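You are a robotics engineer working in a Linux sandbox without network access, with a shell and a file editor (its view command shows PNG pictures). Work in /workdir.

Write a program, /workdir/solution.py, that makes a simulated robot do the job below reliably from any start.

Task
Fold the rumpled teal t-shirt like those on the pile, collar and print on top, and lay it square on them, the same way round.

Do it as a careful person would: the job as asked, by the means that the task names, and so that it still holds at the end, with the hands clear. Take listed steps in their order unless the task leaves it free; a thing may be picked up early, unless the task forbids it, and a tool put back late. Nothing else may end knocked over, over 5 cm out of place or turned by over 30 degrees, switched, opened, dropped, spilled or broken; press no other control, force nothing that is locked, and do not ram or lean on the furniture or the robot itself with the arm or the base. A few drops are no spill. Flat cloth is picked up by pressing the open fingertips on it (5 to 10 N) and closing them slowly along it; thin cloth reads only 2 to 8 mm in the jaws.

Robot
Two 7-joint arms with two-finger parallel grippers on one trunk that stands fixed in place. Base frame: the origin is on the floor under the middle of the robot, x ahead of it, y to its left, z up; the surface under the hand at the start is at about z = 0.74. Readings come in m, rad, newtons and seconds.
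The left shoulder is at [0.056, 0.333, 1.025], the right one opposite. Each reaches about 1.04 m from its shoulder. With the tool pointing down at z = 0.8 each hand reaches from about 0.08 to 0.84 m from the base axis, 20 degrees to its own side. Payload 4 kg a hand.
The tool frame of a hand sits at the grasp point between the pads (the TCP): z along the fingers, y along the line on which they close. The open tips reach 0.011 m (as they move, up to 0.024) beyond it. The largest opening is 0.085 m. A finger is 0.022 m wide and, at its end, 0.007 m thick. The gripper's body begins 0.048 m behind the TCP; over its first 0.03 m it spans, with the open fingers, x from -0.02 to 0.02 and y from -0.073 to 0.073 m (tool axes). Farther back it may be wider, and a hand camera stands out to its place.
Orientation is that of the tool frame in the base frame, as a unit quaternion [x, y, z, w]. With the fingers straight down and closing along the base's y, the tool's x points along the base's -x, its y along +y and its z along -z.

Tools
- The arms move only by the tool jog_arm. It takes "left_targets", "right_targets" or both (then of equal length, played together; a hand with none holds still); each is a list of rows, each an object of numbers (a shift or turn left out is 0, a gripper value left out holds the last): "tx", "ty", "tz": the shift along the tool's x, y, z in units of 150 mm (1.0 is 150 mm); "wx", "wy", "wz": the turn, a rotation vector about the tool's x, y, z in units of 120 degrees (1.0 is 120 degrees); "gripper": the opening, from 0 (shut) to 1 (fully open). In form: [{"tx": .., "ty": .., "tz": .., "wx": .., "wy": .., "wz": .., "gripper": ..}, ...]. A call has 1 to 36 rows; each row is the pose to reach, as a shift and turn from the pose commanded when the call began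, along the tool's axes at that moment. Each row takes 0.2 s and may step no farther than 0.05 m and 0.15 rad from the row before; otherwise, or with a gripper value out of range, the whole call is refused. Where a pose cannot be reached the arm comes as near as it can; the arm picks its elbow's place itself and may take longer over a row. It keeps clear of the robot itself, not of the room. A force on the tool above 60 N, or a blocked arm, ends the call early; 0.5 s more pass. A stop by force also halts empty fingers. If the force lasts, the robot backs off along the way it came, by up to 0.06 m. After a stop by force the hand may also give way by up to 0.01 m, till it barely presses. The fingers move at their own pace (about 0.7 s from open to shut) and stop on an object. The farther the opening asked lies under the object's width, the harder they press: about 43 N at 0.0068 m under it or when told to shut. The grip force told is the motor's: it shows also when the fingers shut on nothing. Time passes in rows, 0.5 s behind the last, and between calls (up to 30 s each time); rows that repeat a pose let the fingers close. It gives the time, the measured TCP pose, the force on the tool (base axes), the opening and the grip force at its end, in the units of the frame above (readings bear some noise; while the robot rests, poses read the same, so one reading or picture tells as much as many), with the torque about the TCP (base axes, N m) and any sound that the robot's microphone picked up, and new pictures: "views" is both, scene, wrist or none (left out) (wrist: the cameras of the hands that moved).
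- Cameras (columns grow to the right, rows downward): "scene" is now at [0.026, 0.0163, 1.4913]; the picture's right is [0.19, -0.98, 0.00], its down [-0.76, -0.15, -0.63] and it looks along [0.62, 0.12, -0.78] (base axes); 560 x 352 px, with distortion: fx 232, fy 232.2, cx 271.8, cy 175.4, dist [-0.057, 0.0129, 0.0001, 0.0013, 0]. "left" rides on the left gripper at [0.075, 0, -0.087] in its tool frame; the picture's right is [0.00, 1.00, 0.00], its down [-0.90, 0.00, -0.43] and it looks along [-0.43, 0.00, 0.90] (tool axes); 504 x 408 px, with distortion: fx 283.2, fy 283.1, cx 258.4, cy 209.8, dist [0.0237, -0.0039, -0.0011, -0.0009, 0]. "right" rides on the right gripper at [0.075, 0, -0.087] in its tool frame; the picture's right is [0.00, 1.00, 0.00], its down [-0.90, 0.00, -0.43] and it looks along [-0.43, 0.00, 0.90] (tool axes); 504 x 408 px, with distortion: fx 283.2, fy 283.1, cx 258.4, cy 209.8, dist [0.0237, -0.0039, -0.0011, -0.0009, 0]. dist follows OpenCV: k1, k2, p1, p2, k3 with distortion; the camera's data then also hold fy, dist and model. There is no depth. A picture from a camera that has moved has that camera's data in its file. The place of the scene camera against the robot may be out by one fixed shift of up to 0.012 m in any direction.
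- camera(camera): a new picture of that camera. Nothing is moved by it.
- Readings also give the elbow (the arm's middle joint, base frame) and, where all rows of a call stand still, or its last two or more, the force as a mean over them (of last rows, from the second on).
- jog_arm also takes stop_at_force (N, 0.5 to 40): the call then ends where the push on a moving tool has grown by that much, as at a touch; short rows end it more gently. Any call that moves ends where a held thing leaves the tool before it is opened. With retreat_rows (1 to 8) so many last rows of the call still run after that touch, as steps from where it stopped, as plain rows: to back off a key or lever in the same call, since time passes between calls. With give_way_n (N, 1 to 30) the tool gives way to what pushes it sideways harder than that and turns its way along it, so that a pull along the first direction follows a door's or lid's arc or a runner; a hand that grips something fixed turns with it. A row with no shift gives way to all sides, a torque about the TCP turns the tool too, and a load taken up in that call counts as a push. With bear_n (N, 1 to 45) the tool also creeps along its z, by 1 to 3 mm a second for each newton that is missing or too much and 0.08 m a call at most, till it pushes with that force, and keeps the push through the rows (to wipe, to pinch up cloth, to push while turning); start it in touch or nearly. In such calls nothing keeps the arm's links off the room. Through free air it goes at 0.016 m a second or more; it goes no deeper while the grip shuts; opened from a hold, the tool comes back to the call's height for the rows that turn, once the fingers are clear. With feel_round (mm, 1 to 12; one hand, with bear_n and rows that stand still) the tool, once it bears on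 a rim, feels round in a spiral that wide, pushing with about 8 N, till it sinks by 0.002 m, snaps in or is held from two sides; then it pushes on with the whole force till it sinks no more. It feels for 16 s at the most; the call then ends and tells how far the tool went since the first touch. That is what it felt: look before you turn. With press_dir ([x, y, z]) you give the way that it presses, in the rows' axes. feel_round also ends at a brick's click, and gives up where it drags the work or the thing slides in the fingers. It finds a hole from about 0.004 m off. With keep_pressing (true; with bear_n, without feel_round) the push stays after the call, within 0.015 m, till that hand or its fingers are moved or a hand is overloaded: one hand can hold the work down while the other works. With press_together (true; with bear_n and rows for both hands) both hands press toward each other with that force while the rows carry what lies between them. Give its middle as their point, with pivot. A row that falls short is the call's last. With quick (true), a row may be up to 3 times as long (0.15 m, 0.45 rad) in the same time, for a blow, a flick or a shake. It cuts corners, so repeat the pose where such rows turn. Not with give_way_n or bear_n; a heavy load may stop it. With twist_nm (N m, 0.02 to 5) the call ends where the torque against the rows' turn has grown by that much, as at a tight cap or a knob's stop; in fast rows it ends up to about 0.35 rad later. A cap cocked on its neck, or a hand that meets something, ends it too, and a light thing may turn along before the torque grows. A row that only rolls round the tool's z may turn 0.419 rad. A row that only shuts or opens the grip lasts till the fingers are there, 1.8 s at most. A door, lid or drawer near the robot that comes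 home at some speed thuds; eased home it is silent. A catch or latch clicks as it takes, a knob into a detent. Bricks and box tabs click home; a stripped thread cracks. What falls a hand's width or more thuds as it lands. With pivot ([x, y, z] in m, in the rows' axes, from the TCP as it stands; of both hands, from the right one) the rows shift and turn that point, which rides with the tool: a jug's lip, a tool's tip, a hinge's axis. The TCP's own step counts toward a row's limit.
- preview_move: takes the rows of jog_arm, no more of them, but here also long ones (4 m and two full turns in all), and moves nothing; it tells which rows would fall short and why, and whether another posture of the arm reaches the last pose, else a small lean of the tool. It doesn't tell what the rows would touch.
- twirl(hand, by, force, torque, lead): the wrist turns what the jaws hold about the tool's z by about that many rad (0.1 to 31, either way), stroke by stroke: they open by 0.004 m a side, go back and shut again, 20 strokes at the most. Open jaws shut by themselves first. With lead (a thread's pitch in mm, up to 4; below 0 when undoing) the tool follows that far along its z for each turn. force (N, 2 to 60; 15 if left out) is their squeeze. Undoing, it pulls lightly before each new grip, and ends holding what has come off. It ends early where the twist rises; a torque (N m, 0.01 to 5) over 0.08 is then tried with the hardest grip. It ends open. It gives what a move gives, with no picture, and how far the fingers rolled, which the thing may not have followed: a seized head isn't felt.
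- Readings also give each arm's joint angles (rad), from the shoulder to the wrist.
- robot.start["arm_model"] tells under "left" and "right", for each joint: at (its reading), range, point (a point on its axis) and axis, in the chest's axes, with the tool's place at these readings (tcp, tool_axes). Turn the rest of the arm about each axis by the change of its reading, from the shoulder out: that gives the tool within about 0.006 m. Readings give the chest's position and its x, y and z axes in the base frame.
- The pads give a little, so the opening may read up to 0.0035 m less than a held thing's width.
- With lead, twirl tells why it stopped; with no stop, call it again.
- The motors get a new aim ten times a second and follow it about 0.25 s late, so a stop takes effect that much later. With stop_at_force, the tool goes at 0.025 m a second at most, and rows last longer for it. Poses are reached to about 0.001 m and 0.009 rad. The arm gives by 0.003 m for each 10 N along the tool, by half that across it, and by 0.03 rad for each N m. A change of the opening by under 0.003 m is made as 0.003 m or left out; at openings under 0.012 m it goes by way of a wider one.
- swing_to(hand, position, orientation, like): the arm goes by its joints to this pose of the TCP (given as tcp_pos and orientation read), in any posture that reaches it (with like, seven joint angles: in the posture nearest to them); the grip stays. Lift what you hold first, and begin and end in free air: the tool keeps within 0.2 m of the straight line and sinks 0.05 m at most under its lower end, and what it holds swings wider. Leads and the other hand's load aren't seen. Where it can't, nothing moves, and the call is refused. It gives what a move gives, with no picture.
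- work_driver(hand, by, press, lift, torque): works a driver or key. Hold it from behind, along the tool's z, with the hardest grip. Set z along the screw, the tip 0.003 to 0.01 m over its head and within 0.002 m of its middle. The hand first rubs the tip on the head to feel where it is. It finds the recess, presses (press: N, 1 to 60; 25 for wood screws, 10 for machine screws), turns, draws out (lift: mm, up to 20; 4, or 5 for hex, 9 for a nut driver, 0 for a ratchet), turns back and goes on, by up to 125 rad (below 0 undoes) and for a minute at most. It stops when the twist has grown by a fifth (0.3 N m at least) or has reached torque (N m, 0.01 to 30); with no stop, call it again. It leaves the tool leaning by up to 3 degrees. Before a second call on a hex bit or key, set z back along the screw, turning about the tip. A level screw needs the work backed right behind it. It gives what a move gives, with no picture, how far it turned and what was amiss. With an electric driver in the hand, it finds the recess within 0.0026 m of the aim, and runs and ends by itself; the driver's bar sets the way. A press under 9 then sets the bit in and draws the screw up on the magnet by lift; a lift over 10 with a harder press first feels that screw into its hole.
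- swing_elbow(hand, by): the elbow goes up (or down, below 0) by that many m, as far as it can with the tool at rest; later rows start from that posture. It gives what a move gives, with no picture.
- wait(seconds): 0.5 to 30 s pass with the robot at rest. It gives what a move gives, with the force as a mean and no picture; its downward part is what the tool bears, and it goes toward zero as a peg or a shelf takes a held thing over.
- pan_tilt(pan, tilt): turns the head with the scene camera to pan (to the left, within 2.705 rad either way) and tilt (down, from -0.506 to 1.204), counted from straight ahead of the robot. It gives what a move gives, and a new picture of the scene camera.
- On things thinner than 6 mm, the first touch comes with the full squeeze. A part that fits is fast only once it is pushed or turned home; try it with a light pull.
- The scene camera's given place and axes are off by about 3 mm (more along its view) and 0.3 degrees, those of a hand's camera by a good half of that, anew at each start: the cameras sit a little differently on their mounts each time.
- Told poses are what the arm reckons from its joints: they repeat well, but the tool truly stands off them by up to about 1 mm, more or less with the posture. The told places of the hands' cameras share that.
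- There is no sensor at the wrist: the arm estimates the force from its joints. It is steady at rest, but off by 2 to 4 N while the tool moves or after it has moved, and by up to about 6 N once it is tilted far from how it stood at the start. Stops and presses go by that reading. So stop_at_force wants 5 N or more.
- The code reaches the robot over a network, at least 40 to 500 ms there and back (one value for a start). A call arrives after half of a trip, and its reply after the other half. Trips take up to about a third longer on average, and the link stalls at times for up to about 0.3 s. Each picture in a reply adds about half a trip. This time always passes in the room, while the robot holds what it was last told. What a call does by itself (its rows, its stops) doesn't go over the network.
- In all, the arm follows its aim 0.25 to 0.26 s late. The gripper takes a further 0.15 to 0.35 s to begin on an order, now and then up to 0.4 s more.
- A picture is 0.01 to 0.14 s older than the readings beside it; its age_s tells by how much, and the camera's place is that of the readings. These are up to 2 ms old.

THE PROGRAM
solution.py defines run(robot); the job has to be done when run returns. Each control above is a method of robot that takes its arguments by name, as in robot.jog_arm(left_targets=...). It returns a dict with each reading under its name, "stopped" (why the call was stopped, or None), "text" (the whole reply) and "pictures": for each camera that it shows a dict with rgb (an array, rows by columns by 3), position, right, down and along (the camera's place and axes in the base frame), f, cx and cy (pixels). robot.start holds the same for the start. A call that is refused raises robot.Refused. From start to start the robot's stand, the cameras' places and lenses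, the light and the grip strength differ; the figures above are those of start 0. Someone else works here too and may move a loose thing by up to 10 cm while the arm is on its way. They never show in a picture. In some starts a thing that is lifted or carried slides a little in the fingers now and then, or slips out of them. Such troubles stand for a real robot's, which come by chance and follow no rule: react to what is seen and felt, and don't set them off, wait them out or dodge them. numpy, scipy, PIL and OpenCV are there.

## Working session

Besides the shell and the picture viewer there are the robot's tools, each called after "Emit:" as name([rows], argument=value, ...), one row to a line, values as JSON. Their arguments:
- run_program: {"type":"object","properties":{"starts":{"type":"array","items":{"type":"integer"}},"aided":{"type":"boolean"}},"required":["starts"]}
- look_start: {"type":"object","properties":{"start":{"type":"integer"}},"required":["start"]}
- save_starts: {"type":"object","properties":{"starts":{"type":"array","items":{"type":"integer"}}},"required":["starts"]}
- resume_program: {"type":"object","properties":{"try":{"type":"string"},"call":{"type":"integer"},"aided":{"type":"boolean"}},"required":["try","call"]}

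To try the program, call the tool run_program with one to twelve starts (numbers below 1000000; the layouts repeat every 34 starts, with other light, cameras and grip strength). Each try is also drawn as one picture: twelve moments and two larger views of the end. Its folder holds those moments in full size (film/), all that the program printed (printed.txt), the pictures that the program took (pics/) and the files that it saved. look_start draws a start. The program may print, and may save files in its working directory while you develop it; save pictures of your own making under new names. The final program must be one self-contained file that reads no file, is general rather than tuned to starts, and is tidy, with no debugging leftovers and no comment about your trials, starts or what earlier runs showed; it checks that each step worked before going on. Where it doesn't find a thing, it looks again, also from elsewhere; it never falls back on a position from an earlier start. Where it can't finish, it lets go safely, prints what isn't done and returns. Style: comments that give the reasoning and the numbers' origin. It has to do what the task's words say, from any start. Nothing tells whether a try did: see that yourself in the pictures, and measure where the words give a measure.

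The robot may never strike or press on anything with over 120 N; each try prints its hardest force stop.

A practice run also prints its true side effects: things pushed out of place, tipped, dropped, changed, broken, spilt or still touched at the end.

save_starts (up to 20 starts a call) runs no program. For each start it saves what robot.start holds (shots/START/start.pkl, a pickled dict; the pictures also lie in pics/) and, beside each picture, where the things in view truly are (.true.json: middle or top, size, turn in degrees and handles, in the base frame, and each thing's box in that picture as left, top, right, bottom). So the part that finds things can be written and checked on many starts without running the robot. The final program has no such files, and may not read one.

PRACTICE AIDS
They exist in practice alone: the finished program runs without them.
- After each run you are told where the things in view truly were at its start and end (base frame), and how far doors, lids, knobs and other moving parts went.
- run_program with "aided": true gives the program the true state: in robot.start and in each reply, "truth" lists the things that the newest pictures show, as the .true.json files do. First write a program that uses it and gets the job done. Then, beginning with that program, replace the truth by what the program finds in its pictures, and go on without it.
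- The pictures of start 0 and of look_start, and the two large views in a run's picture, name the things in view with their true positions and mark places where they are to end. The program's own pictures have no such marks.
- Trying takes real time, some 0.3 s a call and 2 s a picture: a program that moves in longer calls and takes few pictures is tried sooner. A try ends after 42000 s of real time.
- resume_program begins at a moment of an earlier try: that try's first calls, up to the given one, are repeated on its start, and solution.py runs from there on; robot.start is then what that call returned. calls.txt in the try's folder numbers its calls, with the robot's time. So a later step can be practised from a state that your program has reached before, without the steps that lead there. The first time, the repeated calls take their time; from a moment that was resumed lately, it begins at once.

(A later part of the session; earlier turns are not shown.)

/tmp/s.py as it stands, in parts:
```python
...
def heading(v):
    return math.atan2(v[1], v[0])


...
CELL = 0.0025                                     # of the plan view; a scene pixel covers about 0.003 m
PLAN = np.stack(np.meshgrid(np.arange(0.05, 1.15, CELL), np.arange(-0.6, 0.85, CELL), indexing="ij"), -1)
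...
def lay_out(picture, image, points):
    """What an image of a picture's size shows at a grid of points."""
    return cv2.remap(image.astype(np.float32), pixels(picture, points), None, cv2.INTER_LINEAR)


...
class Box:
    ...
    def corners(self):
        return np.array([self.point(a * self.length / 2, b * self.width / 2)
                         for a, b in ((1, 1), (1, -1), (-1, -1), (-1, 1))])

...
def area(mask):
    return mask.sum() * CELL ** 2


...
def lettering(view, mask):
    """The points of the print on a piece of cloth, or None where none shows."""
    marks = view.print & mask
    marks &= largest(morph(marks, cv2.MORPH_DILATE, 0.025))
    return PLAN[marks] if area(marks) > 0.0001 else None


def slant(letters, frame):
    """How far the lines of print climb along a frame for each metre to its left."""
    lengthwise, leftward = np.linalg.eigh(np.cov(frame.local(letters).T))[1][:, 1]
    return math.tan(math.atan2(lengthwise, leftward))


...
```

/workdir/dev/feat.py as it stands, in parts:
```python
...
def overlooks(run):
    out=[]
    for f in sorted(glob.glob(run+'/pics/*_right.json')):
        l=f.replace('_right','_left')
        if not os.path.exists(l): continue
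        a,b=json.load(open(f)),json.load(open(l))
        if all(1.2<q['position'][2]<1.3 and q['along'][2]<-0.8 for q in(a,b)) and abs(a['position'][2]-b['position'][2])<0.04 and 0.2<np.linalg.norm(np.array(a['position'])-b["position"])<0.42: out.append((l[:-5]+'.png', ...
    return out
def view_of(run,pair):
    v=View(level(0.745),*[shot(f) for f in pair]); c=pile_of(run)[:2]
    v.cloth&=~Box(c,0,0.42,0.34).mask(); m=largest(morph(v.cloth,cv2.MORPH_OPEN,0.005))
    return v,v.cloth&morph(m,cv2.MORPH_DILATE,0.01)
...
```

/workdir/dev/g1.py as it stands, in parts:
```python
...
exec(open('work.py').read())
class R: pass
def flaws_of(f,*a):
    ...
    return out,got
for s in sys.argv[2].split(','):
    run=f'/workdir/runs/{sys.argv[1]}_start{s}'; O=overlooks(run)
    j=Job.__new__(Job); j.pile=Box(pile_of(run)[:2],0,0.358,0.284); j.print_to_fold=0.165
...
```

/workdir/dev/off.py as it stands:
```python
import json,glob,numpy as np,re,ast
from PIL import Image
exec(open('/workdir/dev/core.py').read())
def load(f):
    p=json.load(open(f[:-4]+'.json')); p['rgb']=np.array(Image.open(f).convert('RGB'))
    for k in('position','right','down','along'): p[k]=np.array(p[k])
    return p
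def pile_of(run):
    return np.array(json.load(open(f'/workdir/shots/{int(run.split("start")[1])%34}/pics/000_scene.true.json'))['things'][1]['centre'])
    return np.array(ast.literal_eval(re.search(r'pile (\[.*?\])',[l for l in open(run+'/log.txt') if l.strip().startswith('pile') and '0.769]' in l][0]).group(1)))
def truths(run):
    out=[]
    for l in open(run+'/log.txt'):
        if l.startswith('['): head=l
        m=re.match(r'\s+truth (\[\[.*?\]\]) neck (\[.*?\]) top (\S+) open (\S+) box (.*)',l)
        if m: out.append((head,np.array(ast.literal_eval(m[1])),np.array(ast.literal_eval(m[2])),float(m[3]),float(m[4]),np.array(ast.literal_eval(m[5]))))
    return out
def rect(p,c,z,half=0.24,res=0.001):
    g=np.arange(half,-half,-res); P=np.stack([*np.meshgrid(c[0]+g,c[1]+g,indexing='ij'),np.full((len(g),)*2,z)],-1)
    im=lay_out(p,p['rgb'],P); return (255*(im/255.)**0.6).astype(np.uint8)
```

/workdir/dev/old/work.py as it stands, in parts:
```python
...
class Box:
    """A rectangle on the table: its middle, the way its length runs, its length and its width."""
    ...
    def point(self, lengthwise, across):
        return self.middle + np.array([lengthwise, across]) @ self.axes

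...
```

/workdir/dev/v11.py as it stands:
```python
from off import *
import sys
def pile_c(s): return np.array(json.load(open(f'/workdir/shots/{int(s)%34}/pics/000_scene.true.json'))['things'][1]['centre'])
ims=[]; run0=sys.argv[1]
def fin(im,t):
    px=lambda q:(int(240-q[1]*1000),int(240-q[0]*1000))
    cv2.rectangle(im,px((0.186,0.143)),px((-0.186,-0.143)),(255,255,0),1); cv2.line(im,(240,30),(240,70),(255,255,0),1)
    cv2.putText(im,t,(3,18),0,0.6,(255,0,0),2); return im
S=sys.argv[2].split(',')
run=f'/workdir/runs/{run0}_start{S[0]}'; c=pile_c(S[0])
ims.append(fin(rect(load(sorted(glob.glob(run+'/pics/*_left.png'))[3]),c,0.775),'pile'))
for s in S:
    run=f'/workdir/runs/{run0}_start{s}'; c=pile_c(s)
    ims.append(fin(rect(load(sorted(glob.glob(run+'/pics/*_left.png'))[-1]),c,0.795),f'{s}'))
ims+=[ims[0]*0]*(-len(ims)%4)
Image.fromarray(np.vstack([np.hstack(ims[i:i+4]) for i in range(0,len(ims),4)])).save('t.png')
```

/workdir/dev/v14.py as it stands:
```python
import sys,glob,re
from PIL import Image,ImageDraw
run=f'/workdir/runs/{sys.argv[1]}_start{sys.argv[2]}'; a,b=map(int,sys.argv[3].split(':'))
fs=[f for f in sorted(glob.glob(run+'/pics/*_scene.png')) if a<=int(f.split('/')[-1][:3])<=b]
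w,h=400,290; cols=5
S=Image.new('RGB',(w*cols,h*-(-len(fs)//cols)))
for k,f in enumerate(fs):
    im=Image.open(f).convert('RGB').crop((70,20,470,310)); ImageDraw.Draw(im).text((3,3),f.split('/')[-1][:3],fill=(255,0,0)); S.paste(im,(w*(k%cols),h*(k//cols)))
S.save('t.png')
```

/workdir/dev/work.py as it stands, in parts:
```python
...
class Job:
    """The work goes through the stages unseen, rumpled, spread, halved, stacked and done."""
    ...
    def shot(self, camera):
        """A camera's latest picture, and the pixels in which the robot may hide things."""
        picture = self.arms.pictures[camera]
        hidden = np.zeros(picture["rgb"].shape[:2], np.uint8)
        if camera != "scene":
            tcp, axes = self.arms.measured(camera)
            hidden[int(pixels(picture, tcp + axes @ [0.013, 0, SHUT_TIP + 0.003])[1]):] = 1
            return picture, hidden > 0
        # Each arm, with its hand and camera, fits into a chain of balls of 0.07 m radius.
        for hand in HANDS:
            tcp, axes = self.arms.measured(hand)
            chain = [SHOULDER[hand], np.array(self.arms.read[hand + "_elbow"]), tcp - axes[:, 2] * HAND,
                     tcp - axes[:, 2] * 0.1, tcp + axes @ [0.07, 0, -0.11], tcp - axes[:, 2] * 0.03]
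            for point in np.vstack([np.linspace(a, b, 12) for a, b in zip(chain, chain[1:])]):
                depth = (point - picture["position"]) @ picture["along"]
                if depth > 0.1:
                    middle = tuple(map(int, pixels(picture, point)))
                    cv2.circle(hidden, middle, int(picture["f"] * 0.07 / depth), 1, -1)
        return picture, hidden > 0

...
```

Emit:
run_program(starts=[130,131,132,133,134,135,136,137,138,139,140,141])

```text
start 130: the program ran to its end; ended at 279 s after 86 calls; force stops 0; side effects: none; picture: runs/016_start130/film.png
truly, at the start (base frame, m): teal t-shirt middle [0.463, 0.022, 0.781], its own corners (two of the hem, then the upper outer ends) [[0.365, 0.126, 0.742], [0.472, 0.038, 0.741], [0.351, -0.004, 0.743], [0.44, 0.124, 0.741]], the middle of its top edge [0.581, -0.054, 0.749], 13% lying open; folded teal t-shirt middle [0.403, 0.466, 0.769], turned -89.0 degrees; folded teal t-shirt middle [0.409, 0.473, 0.75], turned -91.0 degrees
truly, at the end (base frame, m): teal t-shirt middle [0.377, 0.47, 0.795], its own corners (two of the hem, then the upper outer ends) [[0.453, 0.422, 0.789], [0.503, 0.431, 0.784], [0.452, 0.508, 0.803], [0.438, 0.435, 0.78]], the middle of its top edge [0.558, 0.466, 0.781], 27% lying open
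Setback: stopped in row 2 (left hand): the held thing left the tool; the commanded pose is now the measured one
Setback: stopped in row 2 (left hand): the held thing left the tool; the commanded pose is now the measured one
The shirt lies folded and square on the pile.

start 131: the program ran to its end; ended at 308 s after 100 calls; force stops 0; side effects: none; picture: runs/016_start131/film.png
truly, at the start (base frame, m): teal t-shirt middle [0.465, 0.029, 0.781], its own corners (two of the hem, then the upper outer ends) [[0.605, -0.001, 0.742], [0.466, 0.011, 0.741], [0.543, 0.114, 0.743], [0.542, -0.042, 0.741]], the middle of its top edge [0.325, 0.024, 0.749], 13% lying open; folded teal t-shirt middle [0.404, 0.466, 0.769], turned -89.0 degrees; folded teal t-shirt middle [0.409, 0.472, 0.75], turned -91.0 degrees
truly, at the end (base frame, m): teal t-shirt middle [0.383, 0.469, 0.791], its own corners (two of the hem, then the upper outer ends) [[0.504, 0.495, 0.781], [0.525, 0.438, 0.791], [0.453, 0.476, 0.805], [0.407, 0.413, 0.78]], the middle of its top edge [0.564, 0.477, 0.781], 29% lying open
The shirt is not spread neatly; beginning anew.
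The shirt lies folded and square on the pile.

start 132: the program ran to its end; ended at 684 s after 220 calls; force stops 0; side effects: none; picture: runs/016_start132/film.png
truly, at the start (base frame, m): teal t-shirt middle [0.461, 0.026, 0.781], its own corners (two of the hem, then the upper outer ends) [[0.53, 0.151, 0.742], [0.479, 0.022, 0.741], [0.402, 0.125, 0.743], [0.551, 0.08, 0.741]], the middle of its top edge [0.426, -0.109, 0.749], 13% lying open; folded teal t-shirt middle [0.404, 0.466, 0.769], turned -89.0 degrees; folded teal t-shirt middle [0.409, 0.472, 0.75], turned -91.0 degrees
truly, at the end (base frame, m): teal t-shirt middle [0.487, -0.056, 0.754], its own corners (two of the hem, then the upper outer ends) [[0.261, -0.007, 0.749], [0.271, -0.128, 0.767], [0.693, -0.179, 0.757], [0.64, 0.025, 0.741]], the middle of its top edge [0.727, -0.081, 0.748], 49% lying open; folded teal t-shirt middle [0.404, 0.466, 0.769], turned -89.0 degrees; folded teal t-shirt middle [0.409, 0.472, 0.75], turned -91.0 degrees
The shirt is not spread neatly; beginning anew.
The shirt is not spread neatly; beginning anew.
The shirt is not stacked neatly; beginning anew.
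Not done: the shirt lies on the table, not folded.

start 133: the program ran to its end; ended at 450 s after 143 calls; force stops 0; side effects: none; picture: runs/016_start133/film.png
truly, at the start (base frame, m): teal t-shirt middle [0.466, 0.029, 0.781], its own corners (two of the hem, then the upper outer ends) [[0.591, -0.04, 0.742], [0.462, 0.011, 0.741], [0.565, 0.088, 0.743], [0.519, -0.061, 0.741]], the middle of its top edge [0.331, 0.065, 0.749], 13% lying open; folded teal t-shirt middle [0.403, 0.466, 0.769], turned -89.0 degrees; folded teal t-shirt middle [0.409, 0.473, 0.75], turned -91.0 degrees
truly, at the end (base frame, m): teal t-shirt middle [0.383, 0.465, 0.791], its own corners (two of the hem, then the upper outer ends) [[0.503, 0.507, 0.781], [0.5, 0.419, 0.793], [0.461, 0.525, 0.788], [0.407, 0.416, 0.78]], the middle of its top edge [0.572, 0.465, 0.781], 29% lying open
The shirt is not spread neatly; beginning anew.
The shirt is not spread neatly; beginning anew.
The shirt lies folded and square on the pile.

start 134: the program ran to its end; ended at 292 s after 98 calls; force stops 0; side effects: none; picture: runs/016_start134/film.png
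truly, at the start (base frame, m): teal t-shirt middle [0.463, 0.028, 0.781], its own corners (two of the hem, then the upper outer ends) [[0.593, 0.087, 0.742], [0.474, 0.015, 0.741], [0.475, 0.143, 0.743], [0.567, 0.016, 0.741]], the middle of its top edge [0.352, -0.058, 0.749], 13% lying open; folded teal t-shirt middle [0.403, 0.466, 0.769], turned -89.0 degrees; folded teal t-shirt middle [0.409, 0.473, 0.75], turned -91.0 degrees
truly, at the end (base frame, m): teal t-shirt middle [0.386, 0.462, 0.791], its own corners (two of the hem, then the upper outer ends) [[0.517, 0.511, 0.781], [0.516, 0.44, 0.784], [0.466, 0.494, 0.793], [0.395, 0.418, 0.78]], the middle of its top edge [0.567, 0.46, 0.781], 29% lying open
The shirt lies folded and square on the pile.

start 135: the program ran to its end; ended at 237 s after 78 calls; force stops 0; side effects: none; picture: runs/016_start135/film.png
truly, at the start (base frame, m): teal t-shirt middle [0.462, 0.023, 0.781], its own corners (two of the hem, then the upper outer ends) [[0.386, 0.143, 0.742], [0.474, 0.036, 0.741], [0.347, 0.019, 0.743], [0.459, 0.127, 0.741]], the middle of its top edge [0.563, -0.074, 0.749], 13% lying open; folded teal t-shirt middle [0.403, 0.466, 0.769], turned -89.0 degrees; folded teal t-shirt middle [0.409, 0.473, 0.75], turned -91.0 degrees
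truly, at the end (base frame, m): teal t-shirt middle [0.385, 0.47, 0.792], its own corners (two of the hem, then the upper outer ends) [[0.479, 0.445, 0.781], [0.516, 0.4, 0.785], [0.449, 0.52, 0.794], [0.43, 0.44, 0.786]], the middle of its top edge [0.567, 0.472, 0.781], 28% lying open
The shirt lies folded and square on the pile.

start 136: the program ran to its end; ended at 496 s after 157 calls; force stops 0; side effects: none; picture: runs/016_start136/film.png
truly, at the start (base frame, m): teal t-shirt middle [0.564, 0.129, 0.781], its own corners (two of the hem, then the upper outer ends) [[0.707, 0.132, 0.742], [0.57, 0.112, 0.741], [0.62, 0.229, 0.743], [0.655, 0.077, 0.741]], the middle of its top edge [0.429, 0.092, 0.749], 13% lying open; folded teal t-shirt middle [0.504, 0.566, 0.769], turned -89.0 degrees; folded teal t-shirt middle [0.509, 0.572, 0.75], turned -91.0 degrees
truly, at the end (base frame, m): teal t-shirt middle [0.487, 0.562, 0.791], its own corners (two of the hem, then the upper outer ends) [[0.623, 0.569, 0.781], [0.626, 0.499, 0.78], [0.539, 0.582, 0.793], [0.508, 0.51, 0.78]], the middle of its top edge [0.662, 0.559, 0.782], 28% lying open
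The shirt is not spread neatly; beginning anew.
Setback: the right fingers closed on nothing
The shirt is not spread neatly; beginning anew.
The shirt lies folded and square on the pile.

start 137: the program ran to its end; ended at 241 s after 78 calls; force stops 0; side effects: none; picture: runs/016_start137/film.png
truly, at the start (base frame, m): teal t-shirt middle [0.512, 0.024, 0.781], its own corners (two of the hem, then the upper outer ends) [[0.489, 0.165, 0.742], [0.528, 0.031, 0.741], [0.404, 0.066, 0.743], [0.55, 0.121, 0.741]], the middle of its top edge [0.566, -0.105, 0.749], 13% lying open; folded teal t-shirt middle [0.454, 0.466, 0.769], turned -89.0 degrees; folded teal t-shirt middle [0.459, 0.472, 0.75], turned -91.0 degrees
truly, at the end (base frame, m): teal t-shirt middle [0.43, 0.463, 0.792], its own corners (two of the hem, then the upper outer ends) [[0.519, 0.424, 0.781], [0.552, 0.361, 0.787], [0.487, 0.52, 0.794], [0.479, 0.426, 0.782]], the middle of its top edge [0.615, 0.465, 0.781], 28% lying open
The shirt lies folded and square on the pile.

start 138: the program ran to its end; ended at 255 s after 78 calls; force stops 0; side effects: none; picture: runs/016_start138/film.png
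truly, at the start (base frame, m): teal t-shirt middle [0.564, 0.022, 0.781], its own corners (two of the hem, then the upper outer ends) [[0.435, 0.082, 0.742], [0.567, 0.039, 0.741], [0.469, -0.044, 0.743], [0.505, 0.108, 0.741]], the middle of its top edge [0.702, -0.005, 0.749], 13% lying open; folded teal t-shirt middle [0.503, 0.466, 0.769], turned -89.0 degrees; folded teal t-shirt middle [0.509, 0.473, 0.75], turned -91.0 degrees
truly, at the end (base frame, m): teal t-shirt middle [0.492, 0.468, 0.791], its own corners (two of the hem, then the upper outer ends) [[0.618, 0.465, 0.781], [0.618, 0.423, 0.785], [0.552, 0.524, 0.794], [0.529, 0.41, 0.78]], the middle of its top edge [0.673, 0.462, 0.781], 28% lying open
The shirt lies folded and square on the pile.

start 139: the program ran to its end; ended at 266 s after 86 calls; force stops 0; side effects: none; picture: runs/016_start139/film.png
truly, at the start (base frame, m): teal t-shirt middle [0.517, 0.078, 0.781], its own corners (two of the hem, then the upper outer ends) [[0.606, -0.034, 0.742], [0.507, 0.064, 0.741], [0.632, 0.094, 0.743], [0.531, -0.026, 0.741]], the middle of its top edge [0.407, 0.164, 0.749], 13% lying open; folded teal t-shirt middle [0.453, 0.516, 0.769], turned -89.0 degrees; folded teal t-shirt middle [0.459, 0.523, 0.75], turned -91.0 degrees
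truly, at the end (base frame, m): teal t-shirt middle [0.437, 0.513, 0.791], its own corners (two of the hem, then the upper outer ends) [[0.562, 0.528, 0.781], [0.574, 0.462, 0.788], [0.497, 0.537, 0.79], [0.463, 0.451, 0.78]], the middle of its top edge [0.621, 0.509, 0.781], 27% lying open
The shirt lies folded and square on the pile.

start 140: the program ran to its end; ended at 293 s after 90 calls; force stops 0; side effects: none; picture: runs/016_start140/film.png
truly, at the start (base frame, m): teal t-shirt middle [0.468, 0.027, 0.781], its own corners (two of the hem, then the upper outer ends) [[0.504, -0.111, 0.742], [0.453, 0.017, 0.741], [0.579, -0.005, 0.743], [0.439, -0.074, 0.741]], the middle of its top edge [0.402, 0.15, 0.749], 13% lying open; folded teal t-shirt middle [0.404, 0.466, 0.769], turned -89.0 degrees; folded teal t-shirt middle [0.409, 0.472, 0.75], turned -91.0 degrees
truly, at the end (base frame, m): teal t-shirt middle [0.408, 0.473, 0.793], its own corners (two of the hem, then the upper outer ends) [[0.541, 0.522, 0.781], [0.517, 0.445, 0.794], [0.439, 0.531, 0.802], [0.444, 0.468, 0.78]], the middle of its top edge [0.59, 0.428, 0.779], 29% lying open
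The shirt lies folded and square on the pile.

start 141: the program ran to its end; ended at 240 s after 78 calls; force stops 0; side effects: none; picture: runs/016_start141/film.png
truly, at the start (base frame, m): teal t-shirt middle [0.568, 0.128, 0.781], its own corners (two of the hem, then the upper outer ends) [[0.633, 0.0, 0.742], [0.555, 0.115, 0.741], [0.683, 0.121, 0.743], [0.561, 0.023, 0.741]], the middle of its top edge [0.476, 0.233, 0.749], 13% lying open; folded teal t-shirt middle [0.503, 0.566, 0.769], turned -89.0 degrees; folded teal t-shirt middle [0.509, 0.573, 0.75], turned -91.0 degrees
truly, at the end (base frame, m): teal t-shirt middle [0.489, 0.567, 0.791], its own corners (two of the hem, then the upper outer ends) [[0.616, 0.594, 0.781], [0.619, 0.511, 0.783], [0.556, 0.599, 0.791], [0.528, 0.519, 0.78]], the middle of its top edge [0.675, 0.562, 0.781], 29% lying open
The shirt lies folded and square on the pile.
```

```bash
cd /workdir/dev; python v11.py 016 130,131,132,133,134,135,136,137,138,139,140,141
```

```text
(no output)
```

View /workdir/dev/t.png

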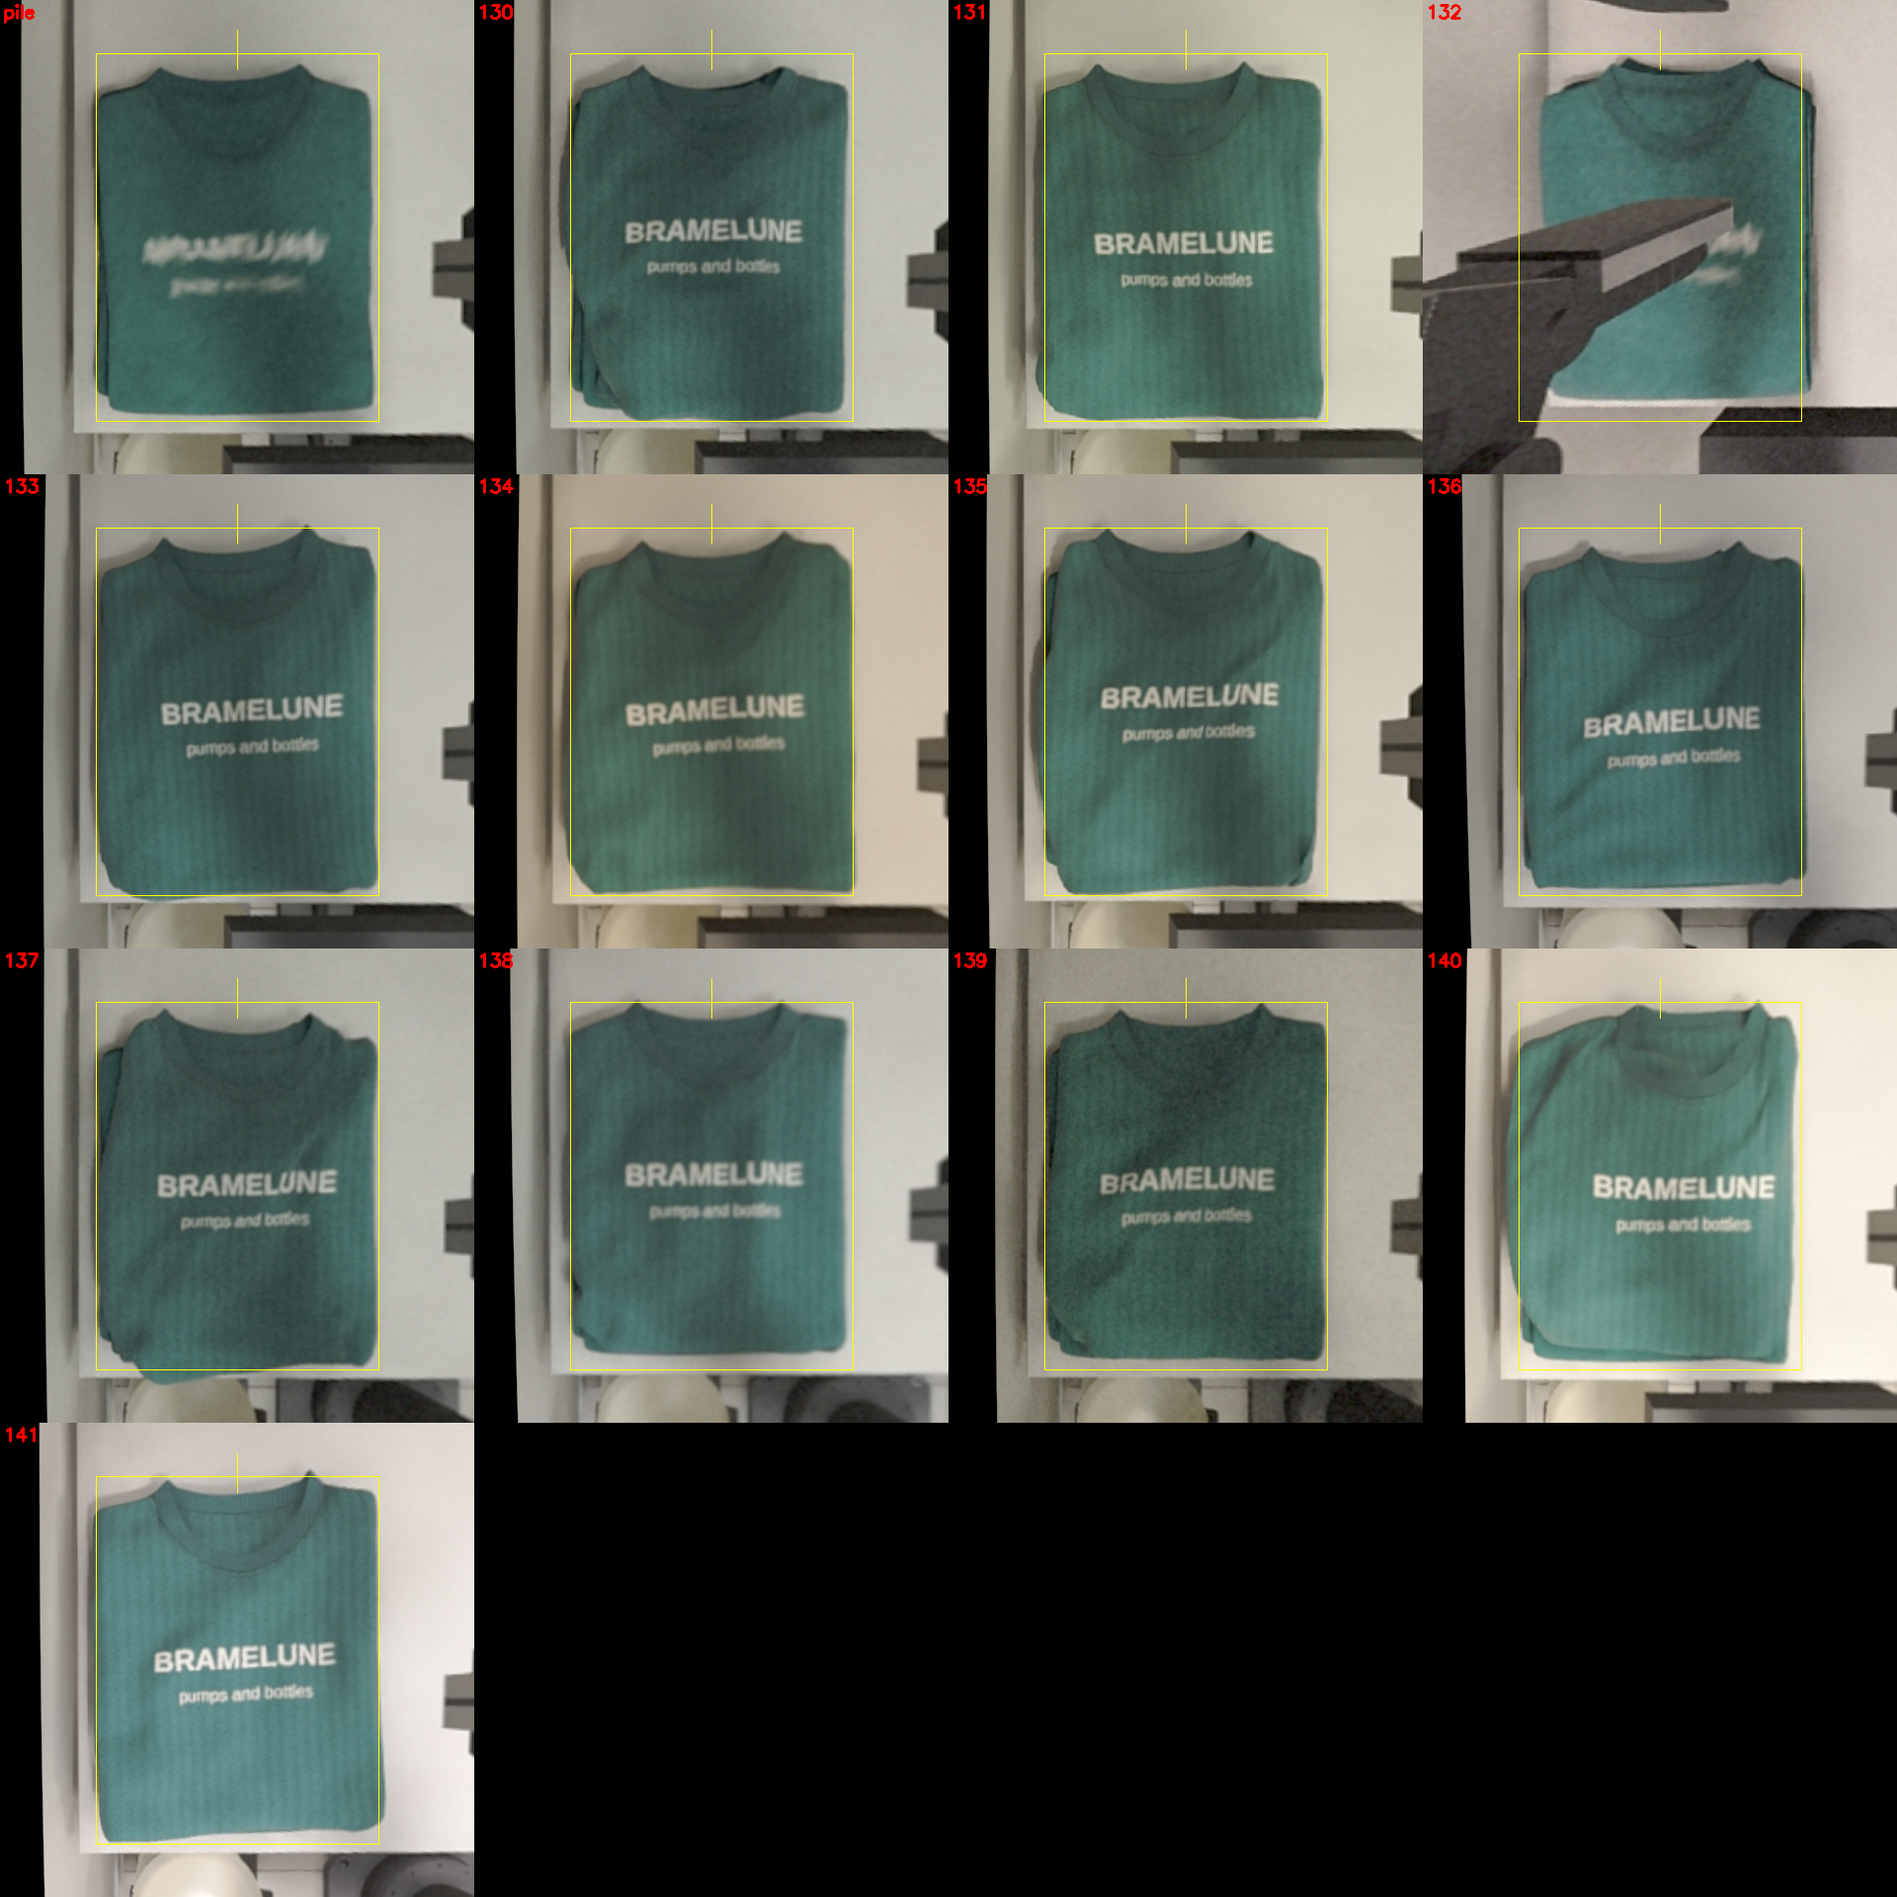

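```bash
cd /workdir/dev; ls ../runs/016_start132/pics | grep png | wc -l; cat > g4.py <<'E'
from feat import *
exec(open('work.py').read())
exec(open('g1.py').read().split("class R: pass")[1].split("for s in sys")[0])
tiles=[]
for s in sys.argv[2].split(','):
    run=f'/workdir/runs/{sys.argv[1]}_start{s}'; O=overlooks(run)
    j=Job.__new__(Job); j.pile=Box(pile_of(run)[:2],0,0.357,0.284); j.print_to_fold=0.163
    print('start',s,len(O))
    for k,pair in enumerate(O):
        v,m=view_of(run,pair); P=lettering(v,m); n=pair[0].split('/')[-1][:3]
        a,b=load(pair[0]),load(pair[1]); yaw=heading(-a['down']); pts=[];lines=[]
        if P is None: kind='noprint'; txt=''
        else:
          ang=0 if P.mean(0)[0]>PLAN[m].mean(0)[0] else math.pi
          if abs(yaw)<0.7:
            kind='sh'; e,g=flaws_of(shoulders,m,P,ang); txt=f"{g['collar']:.3f} {e and round(np.linalg.norm(e[0]-e[1]),3)}"; pts=e or []
          elif area(m)<0.21 and yaw>0 and abs(np.linalg.eigh(np.cov(P.T))[1][0,1])>0.8:
            kind='half'; (half,ex,fl),g=flaws_of(Job.half_shirt,j,m,P,math.pi/2); txt=f"{fl:.2f} L,extra,climb,stray,aside {np.round([half.length,ex,slant(P,half),g['stray'],g['aside']],3)}"; lines=[[half.point(0,.25),half.point(0,-.25)],[half.point(0,.138),half.point(.35,.138)],[half.point(0,-.138),half.point(.35,-.138)]]
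          else:
            kind='flat'; (line,fl),g=flaws_of(Job.fold_line,j,m,P,ang); txt=f"{fl:.2f} w,tw,cl,tap,str,as,sh,bel {np.round(g['flaws'],2)} w {line.width:.3f} tw {g['left']-g['right']:.3f} aside {g['aside']:.3f}"; lines=[line.corners()]
        print('  ',n,kind,round(area(m),3),txt)
        im,nearest=None,np.full(PLAN.shape[:2],np.inf)
        for p,h in v.shots:
            sh=lay_out(p,p['rgb'],v.points); d=np.linalg.norm(v.points-p['position'],axis=-1); better=(lay_out(p,~h,v.points)>0.5)&(d<nearest); nearest[better]=d[better]
            im=sh if im is None else np.where(better[...,None],sh,im)
        im=(255*(im/255.)**0.7).astype(np.uint8); px=lambda q: tuple(int(x) for x in ((q-PLAN[0,0])/CELL)[::-1])
        for q in pts: cv2.circle(im,px(q),5,(255,255,0),2)
        for l in lines: cv2.polylines(im,[np.array([px(q) for q in l])],False,(255,255,0),1)
        im=np.ascontiguousarray(im[30:390,70:400][::-1,::-1]); cv2.putText(im,f'{s}/{n} {kind}',(3,16),0,0.6,(255,0,0),2); tiles.append(im)
cols=int(sys.argv[3]) if len(sys.argv)>3 else 6
tiles+= [np.zeros_like(tiles[0])]*(-len(tiles)%cols)
Image.fromarray(np.vstack([np.hstack(tiles[i:i+cols]) for i in range(0,len(tiles),cols)])).save('t.png')
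E
python g4.py 016 134,135,137,138,139,141,130; python g4.py 016 131,132,133,136,140
```

```text
195
start 134 5
   048 sh 0.222 0.174 0.353
   059 flat 0.286 0.79 w,tw,cl,tap,str,as,sh,bel [ 0.05  0.79  0.16  0.15  0.09  0.14  0.48 -0.01] w 0.457 tw -0.049 aside 0.005
   060 sh 0.229 0.179 0.353
   071 flat 0.273 0.72 w,tw,cl,tap,str,as,sh,bel [0.26 0.72 0.11 0.15 0.22 0.14 0.4  0.27] w 0.468 tw -0.045 aside -0.005
   082 half 0.174 0.26 L,extra,climb,stray,aside [ 0.358  0.006 -0.038  0.002 -0.005]
start 135 3
   040 sh 0.206 0.178 0.351
   051 flat 0.268 0.69 w,tw,cl,tap,str,as,sh,bel [ 0.18  0.69  0.56  0.09  0.1   0.14  0.49 -0.02] w 0.446 tw 0.043 aside 0.005
   063 half 0.175 0.39 L,extra,climb,stray,aside [ 0.362  0.013 -0.001  0.003  0.005]
start 137 3
   040 sh 0.2 0.157 0.35
   051 flat 0.311 0.47 w,tw,cl,tap,str,as,sh,bel [ 0.12  0.27  0.39  0.04  0.18  0.28  0.47 -0.19] w 0.449 tw 0.017 aside 0.010
   063 half 0.18 0.39 L,extra,climb,stray,aside [ 0.366  0.009  0.026  0.002 -0.005]
start 138 3
   040 sh 0.23 0.177 0.362
   051 flat 0.28 0.33 w,tw,cl,tap,str,as,sh,bel [ 0.11  0.33  0.04  0.04  0.17  0.    0.31 -0.16] w 0.449 tw -0.021 aside 0.000
   063 half 0.177 0.26 L,extra,climb,stray,aside [ 0.364  0.003 -0.025  0.001  0.005]
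start 139 3
   047 sh 0.111 0.097 None
   058 flat 0.309 0.28 w,tw,cl,tap,str,as,sh,bel [ 0.22  0.11  0.27  0.15  0.08  0.28  0.15 -0.54] w 0.465 tw -0.007 aside -0.010
   069 half 0.166 0.55 L,extra,climb,stray,aside [ 0.356  0.002 -0.083  0.001 -0.005]
start 141 3
   041 sh 0.132 0.122 0.372
   053 flat 0.301 0.42 w,tw,cl,tap,str,as,sh,bel [ 0.29  0.1   0.34  0.11  0.17  0.42  0.01 -0.57] w 0.469 tw -0.006 aside 0.015
   064 half 0.169 0.41 L,extra,climb,stray,aside [ 0.362 -0.005 -0.061  0.001  0.   ]
start 130 3
   040 sh 0.237 0.175 0.362
   051 flat 0.283 0.46 w,tw,cl,tap,str,as,sh,bel [ 0.09  0.15  0.11  0.    0.07  0.14  0.46 -0.03] w 0.450 tw 0.009 aside 0.005
   062 half 0.163 0.41 L,extra,climb,stray,aside [ 0.346  0.003 -0.004  0.002  0.005]
start 131 4
   040 sh 0.108 0.133 0.305
   062 sh 0.127 0.137 0.368
   073 flat 0.304 0.32 w,tw,cl,tap,str,as,sh,bel [ 0.17  0.29  0.16  0.09  0.08  0.28  0.32 -0.44] w 0.463 tw -0.018 aside 0.010
   084 half 0.172 0.32 L,extra,climb,stray,aside [0.364 0.004 0.048 0.001 0.005]
start 132 15
   040 sh 0.173 0.191 0.29
   051 flat 0.239 1.69 w,tw,cl,tap,str,as,sh,bel [ 1.69  1.07  0.22  0.15  0.12  0.28  0.26 -0.22] w 0.370 tw -0.066 aside -0.010
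   052 sh 0.184 0.188 0.296
   063 flat 0.244 0.99 w,tw,cl,tap,str,as,sh,bel [0.65 0.99 0.6  0.15 0.28 0.   0.11 0.29] w 0.422 tw -0.062 aside 0.000
   087 sh 0.172 0.174 0.291
   098 flat 0.243 1.05 w,tw,cl,tap,str,as,sh,bel [ 0.79  1.05  0.05  0.15  0.15  0.28  0.42 -0.  ] w 0.415 tw -0.065 aside -0.010
   099 sh 0.188 0.176 0.286
   110 flat 0.23 1.39 w,tw,cl,tap,str,as,sh,bel [ 1.39  0.63  0.24  0.3   0.17  0.97  0.53 -0.05] w 0.385 tw -0.039 aside -0.035
   134 sh 0.203 0.173 0.3
   145 flat 0.246 1.11 w,tw,cl,tap,str,as,sh,bel [ 0.96  0.67  0.21  0.35  0.3   1.11  0.53 -0.07] w 0.406 tw -0.042 aside -0.040
   146 sh 0.19 0.176 0.304
   157 flat 0.246 0.88 w,tw,cl,tap,str,as,sh,bel [ 0.75  0.88  0.28  0.43  0.16  0.69  0.35 -0.08] w 0.417 tw -0.055 aside -0.025
   168 half 0.17 0.31 L,extra,climb,stray,aside [ 0.359  0.013  0.026  0.002 -0.015]
   221 sh 0.115 0.122 None
   222 flat 0.173 3.70 w,tw,cl,tap,str,as,sh,bel [2.21 2.56 3.7  0.18 0.12 1.25 2.09 0.  ] w 0.344 tw -0.159 aside -0.045
start 133 4
   080 sh 0.079 0.133 None
   104 sh 0.098 0.125 0.351
   115 flat 0.3 0.44 w,tw,cl,tap,str,as,sh,bel [ 0.21  0.17  0.26  0.    0.1   0.14  0.44 -0.4 ] w 0.465 tw -0.010 aside 0.005
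   126 half 0.174 0.27 L,extra,climb,stray,aside [ 0.364  0.006 -0.009  0.001  0.01 ]
start 136 10
   039 sh 0.172 0.178 None
   065 sh 0.198 0.187 0.316
   076 flat 0.26 0.90 w,tw,cl,tap,str,as,sh,bel [ 0.87  0.9   0.21  0.19  0.12  0.28  0.41 -0.17] w 0.411 tw -0.056 aside -0.010
   077 sh 0.193 0.184 0.315
   083 flat 0.259 0.95 w,tw,cl,tap,str,as,sh,bel [ 0.95  0.84  0.36  0.23  0.12  0.42  0.37 -0.22] w 0.407 tw -0.052 aside -0.015
   084 sh 0.193 0.185 0.315
   095 flat 0.254 1.10 w,tw,cl,tap,str,as,sh,bel [ 1.1   0.74  0.23  0.19  0.07  0.28  0.47 -0.2 ] w 0.400 tw -0.046 aside -0.010
   119 sh 0.186 0.187 0.319
   130 flat 0.269 0.29 w,tw,cl,tap,str,as,sh,bel [ 0.29  0.    0.    0.04  0.09  0.14  0.22 -0.2 ] w 0.440 tw -0.000 aside 0.005
   141 half 0.178 0.32 L,extra,climb,stray,aside [ 0.359 -0.008  0.012  0.001 -0.005]
start 140 5
   040 sh 0.116 0.123 0.371
   052 flat 0.241 1.29 w,tw,cl,tap,str,as,sh,bel [ 1.29  0.75  0.02  0.37  0.21  0.14  0.15 -0.55] w 0.390 tw -0.047 aside -0.005
   053 sh 0.099 0.107 None
   064 flat 0.259 0.69 w,tw,cl,tap,str,as,sh,bel [ 0.69  0.31  0.24  0.    0.17  0.28  0.08 -0.52] w 0.420 tw -0.019 aside 0.010
   075 half 0.167 0.58 L,extra,climb,stray,aside [ 0.35  -0.011 -0.046  0.001  0.03 ]
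```

View /workdir/dev/t.png

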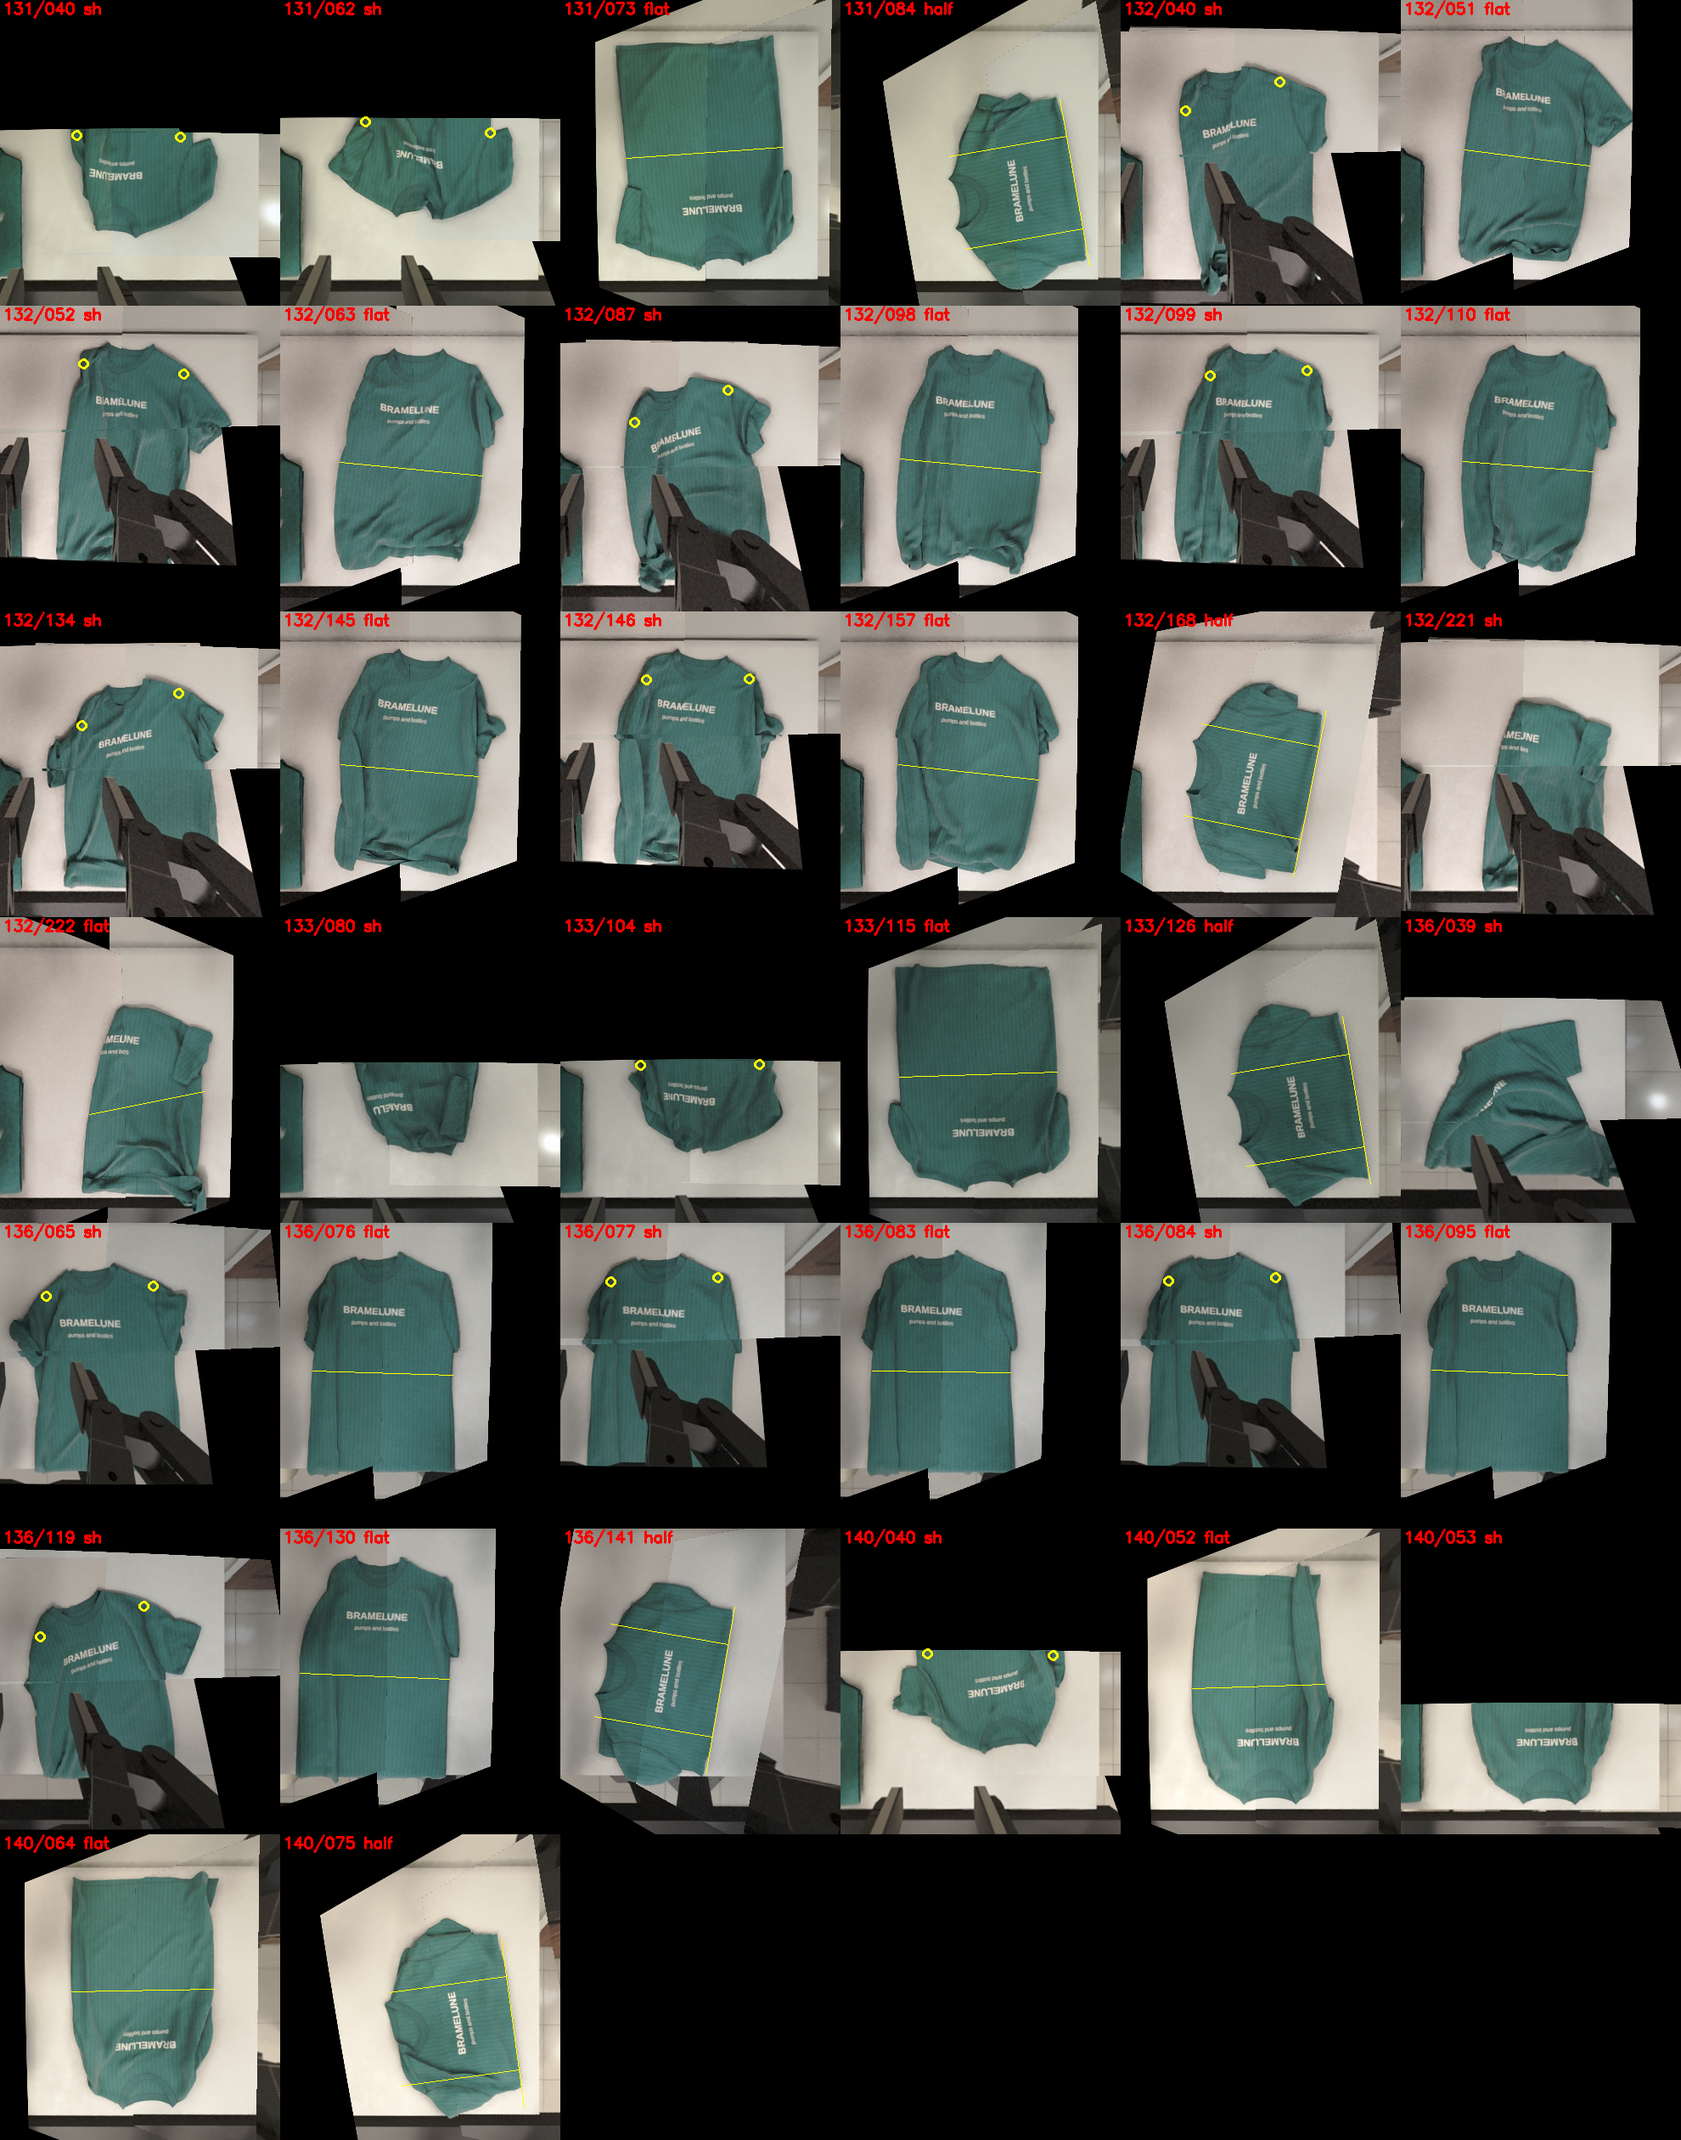

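```bash
cd /workdir/dev; python v14.py 016 132 13:40; cp t.png t1.png; python v14.py 016 132 65:87
```

```text
(no output)
```

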